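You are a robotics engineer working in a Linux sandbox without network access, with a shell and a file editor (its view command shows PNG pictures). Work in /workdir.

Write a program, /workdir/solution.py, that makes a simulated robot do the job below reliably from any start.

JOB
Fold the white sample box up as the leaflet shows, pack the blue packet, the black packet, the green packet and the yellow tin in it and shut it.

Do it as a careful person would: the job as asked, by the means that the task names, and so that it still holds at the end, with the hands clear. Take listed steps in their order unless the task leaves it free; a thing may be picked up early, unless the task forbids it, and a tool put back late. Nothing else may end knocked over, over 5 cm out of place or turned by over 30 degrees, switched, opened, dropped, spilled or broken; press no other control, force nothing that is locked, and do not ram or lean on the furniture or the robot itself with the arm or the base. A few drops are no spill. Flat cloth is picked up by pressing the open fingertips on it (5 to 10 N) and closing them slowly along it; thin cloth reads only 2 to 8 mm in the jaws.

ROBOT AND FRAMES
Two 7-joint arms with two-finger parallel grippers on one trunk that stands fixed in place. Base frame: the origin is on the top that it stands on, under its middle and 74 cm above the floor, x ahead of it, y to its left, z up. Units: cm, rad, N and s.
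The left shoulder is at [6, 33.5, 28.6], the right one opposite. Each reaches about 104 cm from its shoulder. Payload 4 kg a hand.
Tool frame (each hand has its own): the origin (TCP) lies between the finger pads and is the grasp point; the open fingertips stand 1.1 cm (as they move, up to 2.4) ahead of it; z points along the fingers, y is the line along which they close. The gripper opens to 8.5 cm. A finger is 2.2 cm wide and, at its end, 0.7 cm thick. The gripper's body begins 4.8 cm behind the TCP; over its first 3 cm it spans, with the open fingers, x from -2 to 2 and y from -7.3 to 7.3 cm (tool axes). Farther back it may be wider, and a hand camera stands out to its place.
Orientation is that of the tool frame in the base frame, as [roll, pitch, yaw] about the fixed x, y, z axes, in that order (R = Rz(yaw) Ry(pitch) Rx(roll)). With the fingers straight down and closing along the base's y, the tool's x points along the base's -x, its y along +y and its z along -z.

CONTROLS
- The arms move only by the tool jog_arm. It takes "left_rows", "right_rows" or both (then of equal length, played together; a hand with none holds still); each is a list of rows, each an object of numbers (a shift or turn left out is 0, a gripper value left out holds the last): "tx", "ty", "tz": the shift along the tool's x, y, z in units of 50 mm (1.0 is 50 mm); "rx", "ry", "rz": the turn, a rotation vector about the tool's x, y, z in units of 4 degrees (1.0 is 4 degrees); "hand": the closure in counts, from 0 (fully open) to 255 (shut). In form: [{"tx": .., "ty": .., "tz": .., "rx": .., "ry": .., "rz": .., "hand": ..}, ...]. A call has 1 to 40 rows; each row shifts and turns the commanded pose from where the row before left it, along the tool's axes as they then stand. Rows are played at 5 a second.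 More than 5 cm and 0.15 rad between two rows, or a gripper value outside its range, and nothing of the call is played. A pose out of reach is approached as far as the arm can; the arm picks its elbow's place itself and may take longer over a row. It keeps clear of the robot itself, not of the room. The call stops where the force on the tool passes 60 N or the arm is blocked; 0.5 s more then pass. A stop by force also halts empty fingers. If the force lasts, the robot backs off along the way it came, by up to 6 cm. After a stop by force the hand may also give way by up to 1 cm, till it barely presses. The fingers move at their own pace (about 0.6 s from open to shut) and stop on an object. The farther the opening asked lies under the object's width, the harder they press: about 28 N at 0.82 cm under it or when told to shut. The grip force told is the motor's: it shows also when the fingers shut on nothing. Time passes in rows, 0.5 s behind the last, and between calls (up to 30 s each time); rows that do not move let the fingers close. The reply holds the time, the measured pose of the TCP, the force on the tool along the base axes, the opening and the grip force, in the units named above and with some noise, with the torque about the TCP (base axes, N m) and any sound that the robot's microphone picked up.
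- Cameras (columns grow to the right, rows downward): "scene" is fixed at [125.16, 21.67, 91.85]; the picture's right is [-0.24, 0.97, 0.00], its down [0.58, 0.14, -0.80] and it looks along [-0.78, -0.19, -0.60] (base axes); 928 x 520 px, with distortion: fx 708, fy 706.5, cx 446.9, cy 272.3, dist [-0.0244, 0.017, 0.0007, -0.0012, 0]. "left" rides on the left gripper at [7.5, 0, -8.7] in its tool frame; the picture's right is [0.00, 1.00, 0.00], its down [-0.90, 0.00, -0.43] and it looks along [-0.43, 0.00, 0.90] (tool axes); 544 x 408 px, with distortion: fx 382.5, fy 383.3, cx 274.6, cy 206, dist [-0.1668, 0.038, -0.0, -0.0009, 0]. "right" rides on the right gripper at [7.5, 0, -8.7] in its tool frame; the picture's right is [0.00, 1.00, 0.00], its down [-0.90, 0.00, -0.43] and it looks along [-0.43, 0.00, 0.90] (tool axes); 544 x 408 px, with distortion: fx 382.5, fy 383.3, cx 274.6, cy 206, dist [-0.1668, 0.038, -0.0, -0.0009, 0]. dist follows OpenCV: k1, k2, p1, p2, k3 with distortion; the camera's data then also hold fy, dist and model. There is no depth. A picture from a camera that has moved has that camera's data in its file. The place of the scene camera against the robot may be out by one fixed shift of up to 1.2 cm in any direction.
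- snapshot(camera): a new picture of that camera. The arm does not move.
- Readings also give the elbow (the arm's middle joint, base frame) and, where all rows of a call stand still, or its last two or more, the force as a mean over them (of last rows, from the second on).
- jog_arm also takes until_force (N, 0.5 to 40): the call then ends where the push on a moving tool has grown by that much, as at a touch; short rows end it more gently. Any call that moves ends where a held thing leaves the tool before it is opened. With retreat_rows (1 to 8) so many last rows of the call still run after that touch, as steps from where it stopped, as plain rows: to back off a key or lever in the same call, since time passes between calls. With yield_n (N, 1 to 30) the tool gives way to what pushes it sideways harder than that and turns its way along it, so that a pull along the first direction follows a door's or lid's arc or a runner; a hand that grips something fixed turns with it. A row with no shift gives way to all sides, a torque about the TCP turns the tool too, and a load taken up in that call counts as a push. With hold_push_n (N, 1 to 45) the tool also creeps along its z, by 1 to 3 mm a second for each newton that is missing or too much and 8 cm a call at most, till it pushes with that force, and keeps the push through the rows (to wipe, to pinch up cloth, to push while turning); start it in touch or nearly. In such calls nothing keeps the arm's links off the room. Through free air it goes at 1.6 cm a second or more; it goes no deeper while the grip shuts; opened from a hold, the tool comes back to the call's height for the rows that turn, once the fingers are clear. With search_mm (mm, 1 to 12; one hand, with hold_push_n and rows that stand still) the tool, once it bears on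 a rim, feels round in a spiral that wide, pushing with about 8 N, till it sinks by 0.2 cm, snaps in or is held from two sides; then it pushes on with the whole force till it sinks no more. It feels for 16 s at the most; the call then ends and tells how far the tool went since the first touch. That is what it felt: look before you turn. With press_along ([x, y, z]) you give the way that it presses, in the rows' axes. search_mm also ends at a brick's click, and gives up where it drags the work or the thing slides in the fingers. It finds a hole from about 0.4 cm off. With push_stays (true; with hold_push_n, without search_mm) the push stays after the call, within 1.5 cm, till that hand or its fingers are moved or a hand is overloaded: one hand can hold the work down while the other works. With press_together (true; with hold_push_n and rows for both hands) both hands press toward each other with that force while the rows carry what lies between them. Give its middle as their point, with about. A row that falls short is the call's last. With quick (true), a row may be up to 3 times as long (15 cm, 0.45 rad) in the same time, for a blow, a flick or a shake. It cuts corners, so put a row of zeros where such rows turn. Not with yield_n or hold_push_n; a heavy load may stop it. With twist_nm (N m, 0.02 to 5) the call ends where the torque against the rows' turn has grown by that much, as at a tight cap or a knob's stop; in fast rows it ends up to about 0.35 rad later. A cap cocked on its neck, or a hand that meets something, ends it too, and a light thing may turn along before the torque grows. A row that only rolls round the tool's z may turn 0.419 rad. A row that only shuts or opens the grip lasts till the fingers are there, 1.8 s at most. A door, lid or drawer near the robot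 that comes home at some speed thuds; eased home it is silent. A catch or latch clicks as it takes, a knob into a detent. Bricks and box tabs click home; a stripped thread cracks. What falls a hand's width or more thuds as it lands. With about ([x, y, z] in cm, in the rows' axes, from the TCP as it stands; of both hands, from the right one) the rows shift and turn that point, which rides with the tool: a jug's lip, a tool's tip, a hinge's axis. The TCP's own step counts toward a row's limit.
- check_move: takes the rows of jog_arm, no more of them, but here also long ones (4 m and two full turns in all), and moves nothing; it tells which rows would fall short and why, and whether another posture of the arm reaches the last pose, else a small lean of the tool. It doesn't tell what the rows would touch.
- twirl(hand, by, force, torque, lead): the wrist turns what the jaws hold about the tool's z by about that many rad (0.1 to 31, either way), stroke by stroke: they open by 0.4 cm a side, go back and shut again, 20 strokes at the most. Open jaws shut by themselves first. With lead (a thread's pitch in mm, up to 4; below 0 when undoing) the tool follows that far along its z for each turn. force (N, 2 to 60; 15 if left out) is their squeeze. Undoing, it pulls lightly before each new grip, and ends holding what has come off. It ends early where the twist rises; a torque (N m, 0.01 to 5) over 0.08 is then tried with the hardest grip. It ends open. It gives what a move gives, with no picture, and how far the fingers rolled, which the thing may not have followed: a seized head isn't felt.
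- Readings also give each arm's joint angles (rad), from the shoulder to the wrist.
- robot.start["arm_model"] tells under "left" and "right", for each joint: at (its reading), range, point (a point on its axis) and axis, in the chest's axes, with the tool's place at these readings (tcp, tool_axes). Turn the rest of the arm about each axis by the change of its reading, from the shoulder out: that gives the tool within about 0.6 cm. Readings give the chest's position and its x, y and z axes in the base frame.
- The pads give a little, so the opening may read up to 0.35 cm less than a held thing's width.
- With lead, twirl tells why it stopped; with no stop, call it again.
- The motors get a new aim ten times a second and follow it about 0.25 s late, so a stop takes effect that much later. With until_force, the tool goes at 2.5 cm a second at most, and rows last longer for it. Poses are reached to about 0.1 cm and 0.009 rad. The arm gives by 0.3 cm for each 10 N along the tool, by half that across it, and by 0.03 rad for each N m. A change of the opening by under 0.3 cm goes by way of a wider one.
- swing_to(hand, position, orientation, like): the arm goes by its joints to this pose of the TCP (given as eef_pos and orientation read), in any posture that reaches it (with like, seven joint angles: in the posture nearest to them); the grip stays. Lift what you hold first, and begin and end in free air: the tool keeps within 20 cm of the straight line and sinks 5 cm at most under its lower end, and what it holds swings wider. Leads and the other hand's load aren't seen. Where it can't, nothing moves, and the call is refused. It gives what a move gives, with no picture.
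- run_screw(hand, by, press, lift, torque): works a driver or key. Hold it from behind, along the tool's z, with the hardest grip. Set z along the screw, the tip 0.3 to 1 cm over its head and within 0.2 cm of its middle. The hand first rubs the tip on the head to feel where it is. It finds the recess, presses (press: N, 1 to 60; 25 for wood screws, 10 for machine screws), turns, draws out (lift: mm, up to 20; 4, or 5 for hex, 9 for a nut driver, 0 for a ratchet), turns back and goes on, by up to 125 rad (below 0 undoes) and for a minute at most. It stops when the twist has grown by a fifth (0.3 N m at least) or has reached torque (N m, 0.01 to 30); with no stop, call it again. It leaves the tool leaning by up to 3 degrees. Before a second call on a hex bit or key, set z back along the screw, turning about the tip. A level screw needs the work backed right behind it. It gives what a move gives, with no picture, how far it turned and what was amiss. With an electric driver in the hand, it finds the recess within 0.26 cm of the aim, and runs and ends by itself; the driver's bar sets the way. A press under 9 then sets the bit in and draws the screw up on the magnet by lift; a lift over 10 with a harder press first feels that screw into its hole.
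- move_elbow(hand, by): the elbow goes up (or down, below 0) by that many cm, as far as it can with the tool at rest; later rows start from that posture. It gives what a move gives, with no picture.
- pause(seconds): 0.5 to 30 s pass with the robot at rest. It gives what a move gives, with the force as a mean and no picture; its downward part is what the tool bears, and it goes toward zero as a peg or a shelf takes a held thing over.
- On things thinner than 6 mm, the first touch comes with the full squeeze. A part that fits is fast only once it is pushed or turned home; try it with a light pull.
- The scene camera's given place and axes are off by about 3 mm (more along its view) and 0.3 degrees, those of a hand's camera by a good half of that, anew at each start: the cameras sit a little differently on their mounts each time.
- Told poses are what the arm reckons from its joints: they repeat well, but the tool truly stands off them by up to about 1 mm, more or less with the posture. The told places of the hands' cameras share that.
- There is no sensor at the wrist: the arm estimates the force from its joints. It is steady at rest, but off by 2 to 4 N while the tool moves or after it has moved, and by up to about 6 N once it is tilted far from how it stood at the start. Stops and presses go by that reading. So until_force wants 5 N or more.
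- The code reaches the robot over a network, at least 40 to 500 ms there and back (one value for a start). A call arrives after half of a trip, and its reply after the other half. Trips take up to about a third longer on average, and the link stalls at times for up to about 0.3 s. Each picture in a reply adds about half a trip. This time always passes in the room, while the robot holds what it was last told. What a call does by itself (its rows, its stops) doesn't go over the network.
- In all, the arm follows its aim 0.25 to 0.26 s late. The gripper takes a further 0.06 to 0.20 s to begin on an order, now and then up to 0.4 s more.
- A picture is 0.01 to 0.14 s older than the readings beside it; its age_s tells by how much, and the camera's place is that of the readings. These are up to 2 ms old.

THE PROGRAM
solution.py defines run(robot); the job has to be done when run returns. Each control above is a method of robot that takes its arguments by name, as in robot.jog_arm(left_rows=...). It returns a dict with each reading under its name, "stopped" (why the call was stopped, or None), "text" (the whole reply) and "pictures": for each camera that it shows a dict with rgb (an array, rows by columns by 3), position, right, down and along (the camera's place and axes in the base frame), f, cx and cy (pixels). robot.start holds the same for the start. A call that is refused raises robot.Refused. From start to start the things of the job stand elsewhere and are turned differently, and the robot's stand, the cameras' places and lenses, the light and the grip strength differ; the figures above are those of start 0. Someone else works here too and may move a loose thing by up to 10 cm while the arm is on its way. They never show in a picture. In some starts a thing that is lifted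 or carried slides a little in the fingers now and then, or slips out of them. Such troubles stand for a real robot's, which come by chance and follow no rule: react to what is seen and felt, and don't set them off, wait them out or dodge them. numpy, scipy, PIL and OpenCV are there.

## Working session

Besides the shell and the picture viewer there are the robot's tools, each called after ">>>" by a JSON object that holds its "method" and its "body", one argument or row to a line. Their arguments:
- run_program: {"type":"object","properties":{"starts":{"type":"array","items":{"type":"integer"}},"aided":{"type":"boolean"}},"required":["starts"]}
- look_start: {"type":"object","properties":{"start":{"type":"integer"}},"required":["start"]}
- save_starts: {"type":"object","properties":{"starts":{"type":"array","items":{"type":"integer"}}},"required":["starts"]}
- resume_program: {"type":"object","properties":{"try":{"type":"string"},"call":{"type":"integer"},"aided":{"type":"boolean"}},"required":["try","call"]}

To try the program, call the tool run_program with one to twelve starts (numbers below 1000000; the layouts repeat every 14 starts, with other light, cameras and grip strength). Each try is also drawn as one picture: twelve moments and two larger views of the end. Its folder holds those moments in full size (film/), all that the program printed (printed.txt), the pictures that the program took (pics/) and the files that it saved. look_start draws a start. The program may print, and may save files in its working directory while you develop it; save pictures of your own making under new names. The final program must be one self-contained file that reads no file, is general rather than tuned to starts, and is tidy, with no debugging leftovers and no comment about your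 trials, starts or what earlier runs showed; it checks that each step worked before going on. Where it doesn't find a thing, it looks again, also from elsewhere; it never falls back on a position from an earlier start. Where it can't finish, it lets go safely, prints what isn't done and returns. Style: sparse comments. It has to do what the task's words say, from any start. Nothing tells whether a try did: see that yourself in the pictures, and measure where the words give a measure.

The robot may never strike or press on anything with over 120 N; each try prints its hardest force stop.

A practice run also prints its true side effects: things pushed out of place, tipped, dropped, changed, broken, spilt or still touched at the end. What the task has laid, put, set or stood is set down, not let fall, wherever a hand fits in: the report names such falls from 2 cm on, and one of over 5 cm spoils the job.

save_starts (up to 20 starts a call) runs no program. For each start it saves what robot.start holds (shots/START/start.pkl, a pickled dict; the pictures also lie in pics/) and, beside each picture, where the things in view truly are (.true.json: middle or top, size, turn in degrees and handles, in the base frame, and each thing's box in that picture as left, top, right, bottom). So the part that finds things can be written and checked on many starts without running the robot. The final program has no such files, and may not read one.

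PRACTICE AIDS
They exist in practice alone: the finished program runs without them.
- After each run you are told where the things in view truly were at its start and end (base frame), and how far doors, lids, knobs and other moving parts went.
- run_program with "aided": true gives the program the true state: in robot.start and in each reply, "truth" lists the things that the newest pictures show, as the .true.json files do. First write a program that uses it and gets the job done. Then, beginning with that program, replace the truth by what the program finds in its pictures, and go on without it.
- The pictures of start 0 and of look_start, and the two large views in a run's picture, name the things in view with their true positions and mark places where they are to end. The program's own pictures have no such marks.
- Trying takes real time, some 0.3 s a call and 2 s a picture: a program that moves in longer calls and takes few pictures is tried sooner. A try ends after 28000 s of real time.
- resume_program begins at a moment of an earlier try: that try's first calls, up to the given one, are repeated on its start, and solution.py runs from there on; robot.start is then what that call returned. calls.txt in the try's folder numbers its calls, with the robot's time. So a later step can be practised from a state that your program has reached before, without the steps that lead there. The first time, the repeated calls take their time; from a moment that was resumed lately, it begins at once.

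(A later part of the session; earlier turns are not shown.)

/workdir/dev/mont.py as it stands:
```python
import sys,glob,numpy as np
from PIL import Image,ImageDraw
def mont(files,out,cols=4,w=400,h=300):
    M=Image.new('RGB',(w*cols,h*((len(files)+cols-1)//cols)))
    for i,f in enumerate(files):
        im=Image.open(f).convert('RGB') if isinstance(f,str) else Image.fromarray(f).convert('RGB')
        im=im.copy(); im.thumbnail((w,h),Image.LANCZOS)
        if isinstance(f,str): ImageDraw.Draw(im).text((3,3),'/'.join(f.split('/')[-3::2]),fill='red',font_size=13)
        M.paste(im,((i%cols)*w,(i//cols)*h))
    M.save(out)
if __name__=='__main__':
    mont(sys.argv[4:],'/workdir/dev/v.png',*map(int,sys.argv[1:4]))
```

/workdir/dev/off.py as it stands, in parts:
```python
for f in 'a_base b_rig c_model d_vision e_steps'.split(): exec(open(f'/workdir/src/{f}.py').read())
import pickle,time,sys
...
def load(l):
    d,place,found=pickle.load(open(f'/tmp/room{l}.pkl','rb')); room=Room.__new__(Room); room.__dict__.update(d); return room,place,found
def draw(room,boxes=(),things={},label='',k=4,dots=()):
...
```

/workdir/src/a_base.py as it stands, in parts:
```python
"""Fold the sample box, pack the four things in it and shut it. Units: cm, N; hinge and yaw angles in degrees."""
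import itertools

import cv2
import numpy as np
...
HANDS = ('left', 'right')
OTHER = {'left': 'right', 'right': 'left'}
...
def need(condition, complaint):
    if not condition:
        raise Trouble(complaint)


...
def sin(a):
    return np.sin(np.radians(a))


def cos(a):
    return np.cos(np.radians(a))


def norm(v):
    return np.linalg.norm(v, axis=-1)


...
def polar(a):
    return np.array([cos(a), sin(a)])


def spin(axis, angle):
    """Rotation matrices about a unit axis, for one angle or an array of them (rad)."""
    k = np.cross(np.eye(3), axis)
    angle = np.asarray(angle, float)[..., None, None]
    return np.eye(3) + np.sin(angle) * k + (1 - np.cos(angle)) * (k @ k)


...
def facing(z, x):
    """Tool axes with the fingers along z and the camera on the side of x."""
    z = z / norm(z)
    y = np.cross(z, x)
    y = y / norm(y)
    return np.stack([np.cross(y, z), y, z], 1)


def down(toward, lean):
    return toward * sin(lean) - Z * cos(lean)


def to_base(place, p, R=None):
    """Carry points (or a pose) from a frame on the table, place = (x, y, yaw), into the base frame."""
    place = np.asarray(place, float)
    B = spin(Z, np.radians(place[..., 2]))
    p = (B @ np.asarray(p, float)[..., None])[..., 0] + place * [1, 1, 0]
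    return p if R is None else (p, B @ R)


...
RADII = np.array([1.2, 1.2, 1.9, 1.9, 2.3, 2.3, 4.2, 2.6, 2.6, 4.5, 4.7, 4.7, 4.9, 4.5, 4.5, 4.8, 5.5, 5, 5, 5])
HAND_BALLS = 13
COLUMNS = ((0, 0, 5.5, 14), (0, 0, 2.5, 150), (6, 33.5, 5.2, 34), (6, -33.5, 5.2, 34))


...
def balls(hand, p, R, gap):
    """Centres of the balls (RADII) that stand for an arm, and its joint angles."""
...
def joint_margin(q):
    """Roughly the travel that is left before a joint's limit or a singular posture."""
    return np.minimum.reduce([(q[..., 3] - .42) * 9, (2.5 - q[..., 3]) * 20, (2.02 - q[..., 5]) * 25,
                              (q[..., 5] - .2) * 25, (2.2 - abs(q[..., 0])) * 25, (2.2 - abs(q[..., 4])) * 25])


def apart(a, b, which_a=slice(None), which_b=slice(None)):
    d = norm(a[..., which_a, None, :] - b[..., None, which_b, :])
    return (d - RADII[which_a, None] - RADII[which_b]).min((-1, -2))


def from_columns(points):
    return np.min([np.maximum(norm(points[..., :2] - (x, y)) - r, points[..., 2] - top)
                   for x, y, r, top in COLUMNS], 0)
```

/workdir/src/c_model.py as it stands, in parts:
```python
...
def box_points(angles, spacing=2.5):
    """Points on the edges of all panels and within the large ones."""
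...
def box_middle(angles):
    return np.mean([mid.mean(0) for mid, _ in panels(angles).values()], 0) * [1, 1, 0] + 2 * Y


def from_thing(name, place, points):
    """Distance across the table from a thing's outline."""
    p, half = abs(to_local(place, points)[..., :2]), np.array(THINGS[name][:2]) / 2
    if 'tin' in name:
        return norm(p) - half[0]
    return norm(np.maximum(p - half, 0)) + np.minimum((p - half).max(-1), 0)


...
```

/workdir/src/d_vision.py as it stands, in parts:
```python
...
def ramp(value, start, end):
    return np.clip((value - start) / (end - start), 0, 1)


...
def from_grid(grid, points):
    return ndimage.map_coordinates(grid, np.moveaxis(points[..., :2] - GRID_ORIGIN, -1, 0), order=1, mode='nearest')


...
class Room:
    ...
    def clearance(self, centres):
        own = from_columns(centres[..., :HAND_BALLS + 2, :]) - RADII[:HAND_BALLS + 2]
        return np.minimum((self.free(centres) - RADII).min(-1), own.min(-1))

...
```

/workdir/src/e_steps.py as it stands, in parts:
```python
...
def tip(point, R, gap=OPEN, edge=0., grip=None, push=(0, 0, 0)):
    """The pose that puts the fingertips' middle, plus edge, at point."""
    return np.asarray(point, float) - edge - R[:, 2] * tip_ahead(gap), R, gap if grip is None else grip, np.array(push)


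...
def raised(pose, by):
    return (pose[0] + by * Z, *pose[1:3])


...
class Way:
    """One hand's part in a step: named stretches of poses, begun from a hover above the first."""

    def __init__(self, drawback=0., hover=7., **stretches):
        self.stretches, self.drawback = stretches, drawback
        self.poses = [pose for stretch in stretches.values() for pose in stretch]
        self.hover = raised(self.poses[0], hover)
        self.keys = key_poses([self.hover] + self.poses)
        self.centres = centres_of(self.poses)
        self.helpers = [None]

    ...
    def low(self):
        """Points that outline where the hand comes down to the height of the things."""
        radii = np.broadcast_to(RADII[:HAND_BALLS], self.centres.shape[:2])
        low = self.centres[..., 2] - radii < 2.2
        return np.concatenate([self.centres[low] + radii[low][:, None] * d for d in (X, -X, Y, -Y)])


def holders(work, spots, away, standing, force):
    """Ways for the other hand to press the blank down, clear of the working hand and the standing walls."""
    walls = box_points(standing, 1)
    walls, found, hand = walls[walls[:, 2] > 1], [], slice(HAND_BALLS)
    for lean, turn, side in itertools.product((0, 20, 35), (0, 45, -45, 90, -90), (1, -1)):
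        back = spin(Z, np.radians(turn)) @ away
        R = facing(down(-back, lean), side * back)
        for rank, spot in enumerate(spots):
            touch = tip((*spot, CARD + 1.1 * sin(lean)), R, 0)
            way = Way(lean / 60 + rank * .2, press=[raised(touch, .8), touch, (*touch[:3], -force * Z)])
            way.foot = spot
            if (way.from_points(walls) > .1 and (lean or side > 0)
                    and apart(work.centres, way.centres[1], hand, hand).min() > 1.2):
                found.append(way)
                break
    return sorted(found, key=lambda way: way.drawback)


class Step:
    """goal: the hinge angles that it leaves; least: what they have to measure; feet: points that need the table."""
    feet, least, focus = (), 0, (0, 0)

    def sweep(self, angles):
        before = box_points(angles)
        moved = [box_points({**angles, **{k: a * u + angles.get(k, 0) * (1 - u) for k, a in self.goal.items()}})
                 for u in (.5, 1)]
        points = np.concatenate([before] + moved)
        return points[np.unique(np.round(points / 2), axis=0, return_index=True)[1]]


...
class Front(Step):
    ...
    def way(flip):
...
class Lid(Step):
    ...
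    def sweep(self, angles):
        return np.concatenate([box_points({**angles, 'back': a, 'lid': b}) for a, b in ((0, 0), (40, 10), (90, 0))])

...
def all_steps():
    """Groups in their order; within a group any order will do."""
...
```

```bash
cd /workdir/src; python3 - <<'EOF'
import re
s=open('a_base.py').read()
s=s.replace('''import itertools
''','''import itertools
from collections import Counter, namedtuple
''')
old=s[s.index('def apart('):s.index('def from_columns')]
s=s.replace(old,'''def apart(a, b, which_a=slice(None), which_b=slice(None)):
    a, b = a[..., which_a, :], b[..., which_b, :]
    squares = (a * a).sum(-1)[..., None] + (b * b).sum(-1)[..., None, :] - 2 * a @ np.swapaxes(b, -1, -2)
    return (np.sqrt(np.maximum(squares, 0)) - RADII[which_a, None] - RADII[which_b]).min((-1, -2))


''')
s=s.replace("HAND_BALLS = 13\n","HAND_BALLS = 13\nHAND, ARM = slice(HAND_BALLS), slice(HAND_BALLS, None)\n")
open('a_base.py','w').write(s)
s=open('e_steps.py').read()
s=s.replace("walls, found, hand = walls[walls[:, 2] > 1], [], slice(HAND_BALLS)","walls, found = walls[walls[:, 2] > 1], []")
s=s.replace("way.centres[1], hand, hand).min() > 1.2","way.centres[1], HAND, HAND).min() > 2.4")
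open('e_steps.py','w').write(s)
EOF
cat > f_plan.py <<'EOF'


# ---------------------------------------------------------------- choosing hands and places

ENOUGH, AMPLE = .7, 2.5
Choice = namedtuple('Choice', 'step work hand helper')


def spread(points, places):
    c, s = cos(places[:, 2:]), sin(places[:, 2:])
    x, y, z = np.asarray(points, float).T
    return np.stack([places[:, :1] + c * x - s * y, places[:, 1:2] + s * x + c * y, z + 0 * c], -1)


def touching(things, points, places):
    """Per place of the box, which of the things lie at these points."""
    world = spread(points[points[:, 2] < 2.5], places)
    return np.array([from_thing(name, at, world).min(1, initial=9) < 1.2 for name, at in things.items()],
                    bool).reshape(len(things), len(places)).T


def grips(angles):
    """Ways to take hold of the box: by a standing wall or, while it is flat, by pressing on it."""
    found = []
    walls = [(name, s) for name, s in itertools.product([('side', -1), ('side', 1), 'front'], SIGNS)
             if angles.get(name, 0) > 60]
    for name, flip in walls:
        _, out, distance, _ = PANELS[name]
        along, lean = np.cross(out, Z), 90 - min(angles[name], 90)
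        thick, inset = (1, .33) if name == 'front' else (CARD, 0)
        for slant in (0, 25, -25):
            R = spin(out * cos(lean) - Z * sin(lean), np.radians(slant)) @ facing(down(-out, lean), flip * along)
            pose = tip(out * (distance - inset + 2.6 * sin(lean)) + 2.7 * Z, R, thick, grip=3.5)
            found.append(Way(abs(slant) / 50, take=[pose], hold=[(*pose[:2], thick - .8)]))
    if not walls:
        for spot, lean, turn in itertools.product(((0, 3), (0, -5), (0, 11)), (0, 20), range(0, 360, 90)):
            back = np.r_[polar(turn), 0]
            touch = tip((*spot, CARD + 1.1 * sin(lean)), facing(down(-back, lean), back), 6)
            found.append(Way(lean / 40 + abs(spot[1] - 3) / 16, take=[raised(touch, .8)], hold=[(*touch[:3], -18 * Z)]))
    return found


class Planner:
    def __init__(self, room):
        self.room, self.doubts = room, Counter()

    def reach(self, hand, poses, places, roll_limit=3.3):
        """An arm's leeway in poses that are given in a frame at each of the places, and its balls."""
        centres, q = (np.stack(part, 1) for part in zip(*(balls(hand, *to_base(places, *pose[:2]), pose[2])
                                                          for pose in poses)))
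        roll = abs(np.unwrap(q[..., 6], axis=1))
        return np.minimum.reduce([joint_margin(q), self.room.clearance(centres), (roll_limit - roll) * 6]).min(1), centres

    def footing(self, feet, places):
        feet = np.array(feet, float)
        return (from_grid(self.room.inland, spread(feet, places)) - feet[:, 2]).min(1) + ENOUGH

    def box_leeway(self, points, places):
        world = spread(points, places)
        return np.minimum(self.room.free(world).min(1), from_columns(world[:, points[:, 2] > 1]).min(1, initial=9))

    def rate(self, step, places, angles):
        """A mark for the best way to do a step at each place (below 0: none), and that way."""
        marks, choices = np.full(len(places), -9.), [None] * len(places)
        limit = np.minimum(self.footing([*step.feet, (*box_middle(angles)[:2], 3)], places), AMPLE)
        for work, hand in itertools.product(step.works, HANDS):
            live = np.flatnonzero((limit >= ENOUGH) & (marks < limit - .2))
            margin, centres = self.reach(hand, work.keys, places[live])
            margin = np.minimum(margin, limit[live])
            for helper in work.helpers:
                choice = Choice(step, work, hand, helper)
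                drawback = .3 * (work.drawback + (helper.drawback if helper else 0)) + .4 * self.doubts[choice]
                some = np.flatnonzero((margin >= ENOUGH) & (margin - drawback > marks[live] + .1))
                both = self.with_helper(choice, places[live[some]], centres[some], margin[some]) if helper else margin[some]
                mark = np.where(both >= ENOUGH, np.maximum(both - drawback, 0), -9)
                for i, value in zip(live[some], mark):
                    if value > marks[i]:
                        marks[i], choices[i] = value, choice
        live = np.flatnonzero(marks >= 0)
        free = self.box_leeway(step.sweep(angles), places[live])
        marks[live] = np.where(free >= ENOUGH, np.minimum(marks[live], free), -9)
        return marks, choices

    def with_helper(self, choice, places, worker, margin):
        own, helper = self.reach(OTHER[choice.hand], choice.helper.keys, places)
        margin = np.minimum.reduce([margin, own, self.footing([(*choice.helper.foot, 2)], places)])
        for some in np.array_split(np.flatnonzero(margin >= ENOUGH), len(margin) // 500 + 1):
            a, b = worker[some, :, None], helper[some, None]
            between = np.minimum(apart(a, b, ARM), apart(a, b, HAND, ARM)).min((1, 2))
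            margin[some] = np.minimum(margin[some], between - 1)
        return margin

    def choose(self, steps, place, angles):
        rated = [self.rate(step, place[None], angles) for step in steps]
        marks, choices = max(rated, key=lambda r: r[0][0])
        return choices[0] if marks[0] >= 0 else None

    def ways_about(self, place, angles, things):
        """The places that the box can be slid to, each with its cost, its forerunner and the grips that reach it."""
        ways = grips(angles)
        turns = 36 if ways[0]['hold'][0][2] < 1 else 1
        axes = [np.arange(low + (at - low) % 2, high, 2) for at, low, high in zip(place, (-10, -70), (80, 70))]
        cells = np.stack(np.meshgrid(*axes, place[2] + 10 * np.arange(turns), indexing='ij'), -1)
        places, here = cells.reshape(-1, 3), norm(cells - place).argmin()
        footing = self.footing([(*box_middle(angles)[:2], 4), (0, 0, 3)], places)
        keep = np.flatnonzero(footing >= min(footing[here], ENOUGH))
        points = box_points(angles, 3.5)
        free = self.box_leeway(points, places[keep])
        passable = free >= min(free[keep == here][0] - .05, 1.2)
        keep, free = keep[passable], free[passable]
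        options = list(itertools.product(ways, HANDS))
        held = np.array([self.reach(hand, way['take'], places[keep], 3)[0] >= ENOUGH for way, hand in options]).T
        usable = held.any(1) | (keep == here)
        keep, free, held = keep[usable], free[usable], held[usable]
        toll = (1 + 3 * ramp(free, 3, .5) + .5 * touching(things, points, places[keep]).sum(1)
                + ramp(from_columns(spread(points, places[keep])).min(1), 0, -2))
        number = np.full(len(places), -1)
        number[keep] = np.arange(len(keep))
        number = np.pad(number.reshape(cells.shape[:3]), ((1, 1), (1, 1), (0, 0)), constant_values=-1)
        edges = []
        for move in itertools.product((-1, 0, 1), (-1, 0, 1), (0, 1) if turns > 1 else (0,)):
            other = np.roll(number, move, (0, 1, 2))
            a, b = number[(number >= 0) & (other >= 0)], other[(number >= 0) & (other >= 0)]
            shared = (held[a] & held[b]).any(1)
            edges.append(np.c_[a, b, norm(np.multiply(move, (1, 1, 1.3))) * (toll[a] + toll[b])][shared])
        a, b, length = np.concatenate(edges).T
        graph = sparse.csr_matrix((length, (a.astype(int), b.astype(int))), (len(keep),) * 2)
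        cost, before = dijkstra(graph, False, np.flatnonzero(keep == here)[0], True)
        return places[keep], cost, before, held, options

    def worth(self, groups, places, angles, things, floor):
        """How much of the remaining work can be done at each place."""
        value, live = np.zeros(len(places)), np.arange(len(places))
        for rank, group in enumerate(groups):
            marks = np.array([self.rate(step, places[live], angles)[0] for step in group])
            for step, good in zip(group, marks >= floor):
                zone = np.r_[step.works[0].low()[::3], box_points(angles, 3.5)]
                value[live[good]] -= touching(things, zone, places[live[good]]).sum(1) * 5 / len(group)
            value[live] += np.where(marks >= floor, 10 + 6 * marks, 0).sum(0)
            if rank == 0:
                value[(marks < floor).all(0)] = -np.inf
            live = live[(marks >= floor).all(0)]
            angles = {**angles, **{k: a for step in group for k, a in step.goal.items()}}
        return value

    def relocation(self, groups, place, angles, things):
        """The first slide toward a place where the work can go on: hand, grip and the places on the way."""
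        places, cost, before, held, options = self.ways_about(place, angles, things)
        near = np.argsort(cost)[1:np.isfinite(cost).sum()]
        for floor in (1.2, 0):
            value = self.worth(groups, places[near], angles, things, floor) - cost[near] / 2
            if np.isfinite(value).any():
                break
        need(np.isfinite(value).any(), 'there is no place where the arms can do the next fold')
        path = [near[value.argmax()]]
        while before[path[0]] >= 0:
            path.insert(0, before[path[0]])
        return places[path], held[path], options
EOF
cd ../dev; sed -i "s/d_vision e_steps'/d_vision e_steps f_plan'/" off.py
cat > t4.py <<'EOF'
exec(open('off.py').read())
ims=[]; G=all_steps()
for l in map(int,sys.argv[1:]):
    room,place,found=load(l); P=Planner(room); angles={}; boxes=[(place,{})]; groups=[list(g) for g in G]; out=[]; things=dict(found)
    try:
      while groups:
        c=P.choose(groups[0],place,angles)
        if c is None:
            t=time.time(); path,held,opt=P.relocation(groups,place,angles,things); place=path[-1]; boxes.append((place,dict(angles)))
            runs=0;i=0
            while i<len(path)-1: i+=np.cumprod(held[i:],0).sum(0).max()-1; runs+=1
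            hit=touching(things,box_points(angles),path).any(0)
            out.append('\n   MOVE %s n=%d grips=%d %.0fs hit=%s:'%(np.round(place).astype(int),len(path),runs,time.time()-t,[k[:3] for k,h in zip(things,hit) if h])); continue
        m=P.rate(c.step,place[None],angles)[0][0]
        hit=touching(things,np.r_[c.work.low(),c.step.sweep(angles)],place[None])[0]
        out.append('%s%s%.1f%s'%(str(c.step.name).replace("'",'').replace(' ',''),c.hand[0].upper(),m,''.join('!'+k[:3] for k,h in zip(things,hit) if h)))
        angles.update(c.step.goal); groups[0].remove(c.step); things.pop(c.step.name,0)
        if not groups[0]: groups.pop(0)
    except Trouble as e: out.append('FAIL '+str(e))
    print(l,*out,flush=True); ims.append(draw(room,boxes,found,l))
mont(ims,'v%s.png'%sys.argv[1],3,560,440)
EOF
python3 - <<'EOF'
s=open('/workdir/src/e_steps.py').read()
s=s.replace("""    def __init__(self, drawback=0., hover=7., **stretches):
        self.stretches, self.drawback = stretches, drawback""","""    def __init__(self, drawback=0., hover=7., foot=(0, 0), **stretches):
        self.stretches, self.drawback, self.foot = stretches, drawback, foot""")
s=s.replace("""            way = Way(lean / 60 + rank * .2, press=[raised(touch, .8), touch, (*touch[:3], -force * Z)])
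            way.foot = spot
""","""            way = Way(lean / 60 + rank * .2, foot=spot, press=[raised(touch, .8), touch, (*touch[:3], -force * Z)])
""")
s=s.replace("    feet, least, focus = (), 0, (0, 0)","    feet, least, focus = [], 0, (0, 0)")
open('/workdir/src/e_steps.py','w').write(s)
EOF
export OMP_NUM_THREADS=1; (timeout 550 python3 t4.py 2 6 9 13 4 8 > a.txt 2>&1 &) ; timeout 550 python3 t4.py 0 1 10 11 12; sleep 5; cat a.txt
```

```text
0 
   MOVE [ 28  -6 115] n=6 grips=1 1s hit=['gre']: (side,-1)L1.5!gre (side,1)R1.4!gre (ear,-1,-1)L2.5!gre (ear,-1,1)L2.5!gre (ear,1,-1)L2.5!gre (ear,1,1)L2.5!gre innerL2.5!gre!yel frontR2.3!gre 
   MOVE [ 16  -2 265] n=16 grips=1 12s hit=['gre']: (wing,-1)L2.4!gre flapL2.4!gre (wing,1)R1.9!gre bluepacketL2.5!gre blackpacketL2.5!gre yellowtinL2.5!gre greenpacketL2.3!gre 
   MOVE [ 34  14 305] n=10 grips=1 5s hit=[]: lidL2.5
1 (side,-1)R2.4 
   MOVE [ 29 -18 540] n=8 grips=1 6s hit=[]: (side,1)L1.6 (ear,-1,-1)L2.5 (ear,-1,1)R2.5 (ear,1,-1)L2.5 (ear,1,1)L2.2 innerL2.4 
   MOVE [ 29 -24 880] n=4 grips=1 4s hit=[]: frontL2.1 
   MOVE [  11  -16 1040] n=17 grips=2 6s hit=[]: flapL2.5 (wing,1)L1.9 (wing,-1)R1.8 blackpacketL2.5 yellowtinL2.5 bluepacketL2.4 greenpacketL2.4 FAIL there is no place where the arms can do the next fold
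10 
   MOVE [ 26  -5 145] n=8 grips=1 1s hit=['blu', 'gre']: (side,-1)R2.5!blu!gre (side,1)R2.4!blu!gre (ear,-1,-1)L2.5!blu!gre (ear,-1,1)L2.5!blu!gre (ear,1,-1)L2.5!blu!gre (ear,1,1)L2.2!blu!gre innerL2.5!blu!gre 
   MOVE [ 40   5 485] n=8 grips=1 5s hit=['blu', 'gre']: frontL1.7!blu!gre (wing,1)R2.3!blu!gre flapL2.3!blu!gre (wing,-1)L2.1!blu!gre bluepacketL2.5!blu!gre blackpacketL2.5!gre greenpacketL2.5!gre yellowtinL2.5 
   MOVE [ 36   5 545] n=7 grips=1 3s hit=[]: lidR1.7
11 (side,-1)L2.3 
   MOVE [ 30 -20 529] n=7 grips=1 7s hit=[]: (side,1)L1.8 (ear,-1,-1)L2.5 (ear,1,-1)L2.5 (ear,1,1)L2.1 (ear,-1,1)R1.9 innerL2.4 frontL2.2 
   MOVE [ 16 -20 689] n=17 grips=1 7s hit=[]: flapL2.5!blu (wing,-1)R2.4 (wing,1)L2.1 blackpacketL2.5 greenpacketL2.5 yellowtinL2.5 bluepacketL2.4 
   MOVE [ 26 -26 939] n=12 grips=1 4s hit=[]: lidR0.7
12 
   MOVE [ 29 -13 143] n=10 grips=1 1s hit=['blu', 'gre', 'yel']: (side,1)L2.4!blu!gre!yel (side,-1)L2.3!blu!yel (ear,-1,1)L2.5!blu!yel (ear,1,-1)L2.5!blu!yel (ear,1,1)L2.5!blu!yel (ear,-1,-1)L2.4!blu!yel innerL2.4!blu!yel 
   MOVE [ 39  -5 413] n=10 grips=1 4s hit=['blu', 'bla', 'gre', 'yel']: frontR1.8!blu!bla!gre!yel (wing,1)R2.2!blu!bla!gre!yel flapR1.8!blu!bla!gre!yel (wing,-1)L1.7!blu!bla!gre!yel blackpacketR2.5!blu!bla!gre!yel greenpacketR2.5!blu!gre!yel yellowtinL2.5!blu!yel bluepacketL2.5!blu 
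   MOVE [ 37  -3 713] n=7 grips=1 3s hit=[]: lidL1.3
2 (side,-1)L2.4 (side,1)L1.3 (ear,-1,1)L2.5 (ear,1,-1)L2.5 (ear,-1,-1)L2.4 (ear,1,1)L2.2 innerL2.4!bla 
   MOVE [ 53  34 535] n=11 grips=1 10s hit=['blu', 'bla', 'gre']: frontL1.4!blu!bla!gre!yel flapR2.5!bla (wing,-1)L2.4!bla (wing,1)R2.0!bla bluepacketL2.5!bla blackpacketL2.5!bla greenpacketL2.5 yellowtinL2.5 lidR2.5
6 (side,-1)L2.4 
   MOVE [ 57 -15 203] n=10 grips=1 15s hit=[]: (side,1)L1.4 (ear,1,-1)L2.5 (ear,1,1)R2.5 (ear,-1,1)R2.5 (ear,-1,-1)R1.8 innerL2.5 frontL2.1 
   MOVE [ 51   5 543] n=11 grips=1 15s hit=[]: flapR2.4 (wing,-1)R2.3 (wing,1)L1.8 bluepacketL2.5 blackpacketL2.5 greenpacketL2.5 yellowtinL2.5 lidR2.5
9 (side,-1)L1.7 (side,1)R1.7 (ear,-1,-1)L1.7 (ear,-1,1)R1.7 (ear,1,-1)L1.7 
   MOVE [ 53  35 170] n=13 grips=1 11s hit=['blu', 'bla', 'yel']: (ear,1,1)L2.5!blu!bla!yel innerL1.7!blu!bla!yel frontL1.8!blu!bla!yel flapR2.5!blu!bla (wing,1)R1.8!blu!bla (wing,-1)L1.8!blu!bla bluepacketL2.5!blu!bla blackpacketL2.5!bla greenpacketL2.5 yellowtinL2.5 lidR2.5
13 (side,-1)L2.3 
   MOVE [ 52  15 517] n=4 grips=1 12s hit=[]: (side,1)R2.3 (ear,-1,-1)L2.5 (ear,-1,1)L2.5 (ear,1,-1)L2.5 (ear,1,1)L2.3 innerL2.4 
   MOVE [ 52  37 537] n=12 grips=1 8s hit=['bla', 'gre', 'yel']: frontL1.5!bla!gre!yel flapR2.5!bla!gre (wing,-1)L2.4!bla!gre (wing,1)R1.4!bla!gre bluepacketL2.0!bla!gre blackpacketL2.0!bla!gre greenpacketL2.0!gre yellowtinL2.0 lidR2.0
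```

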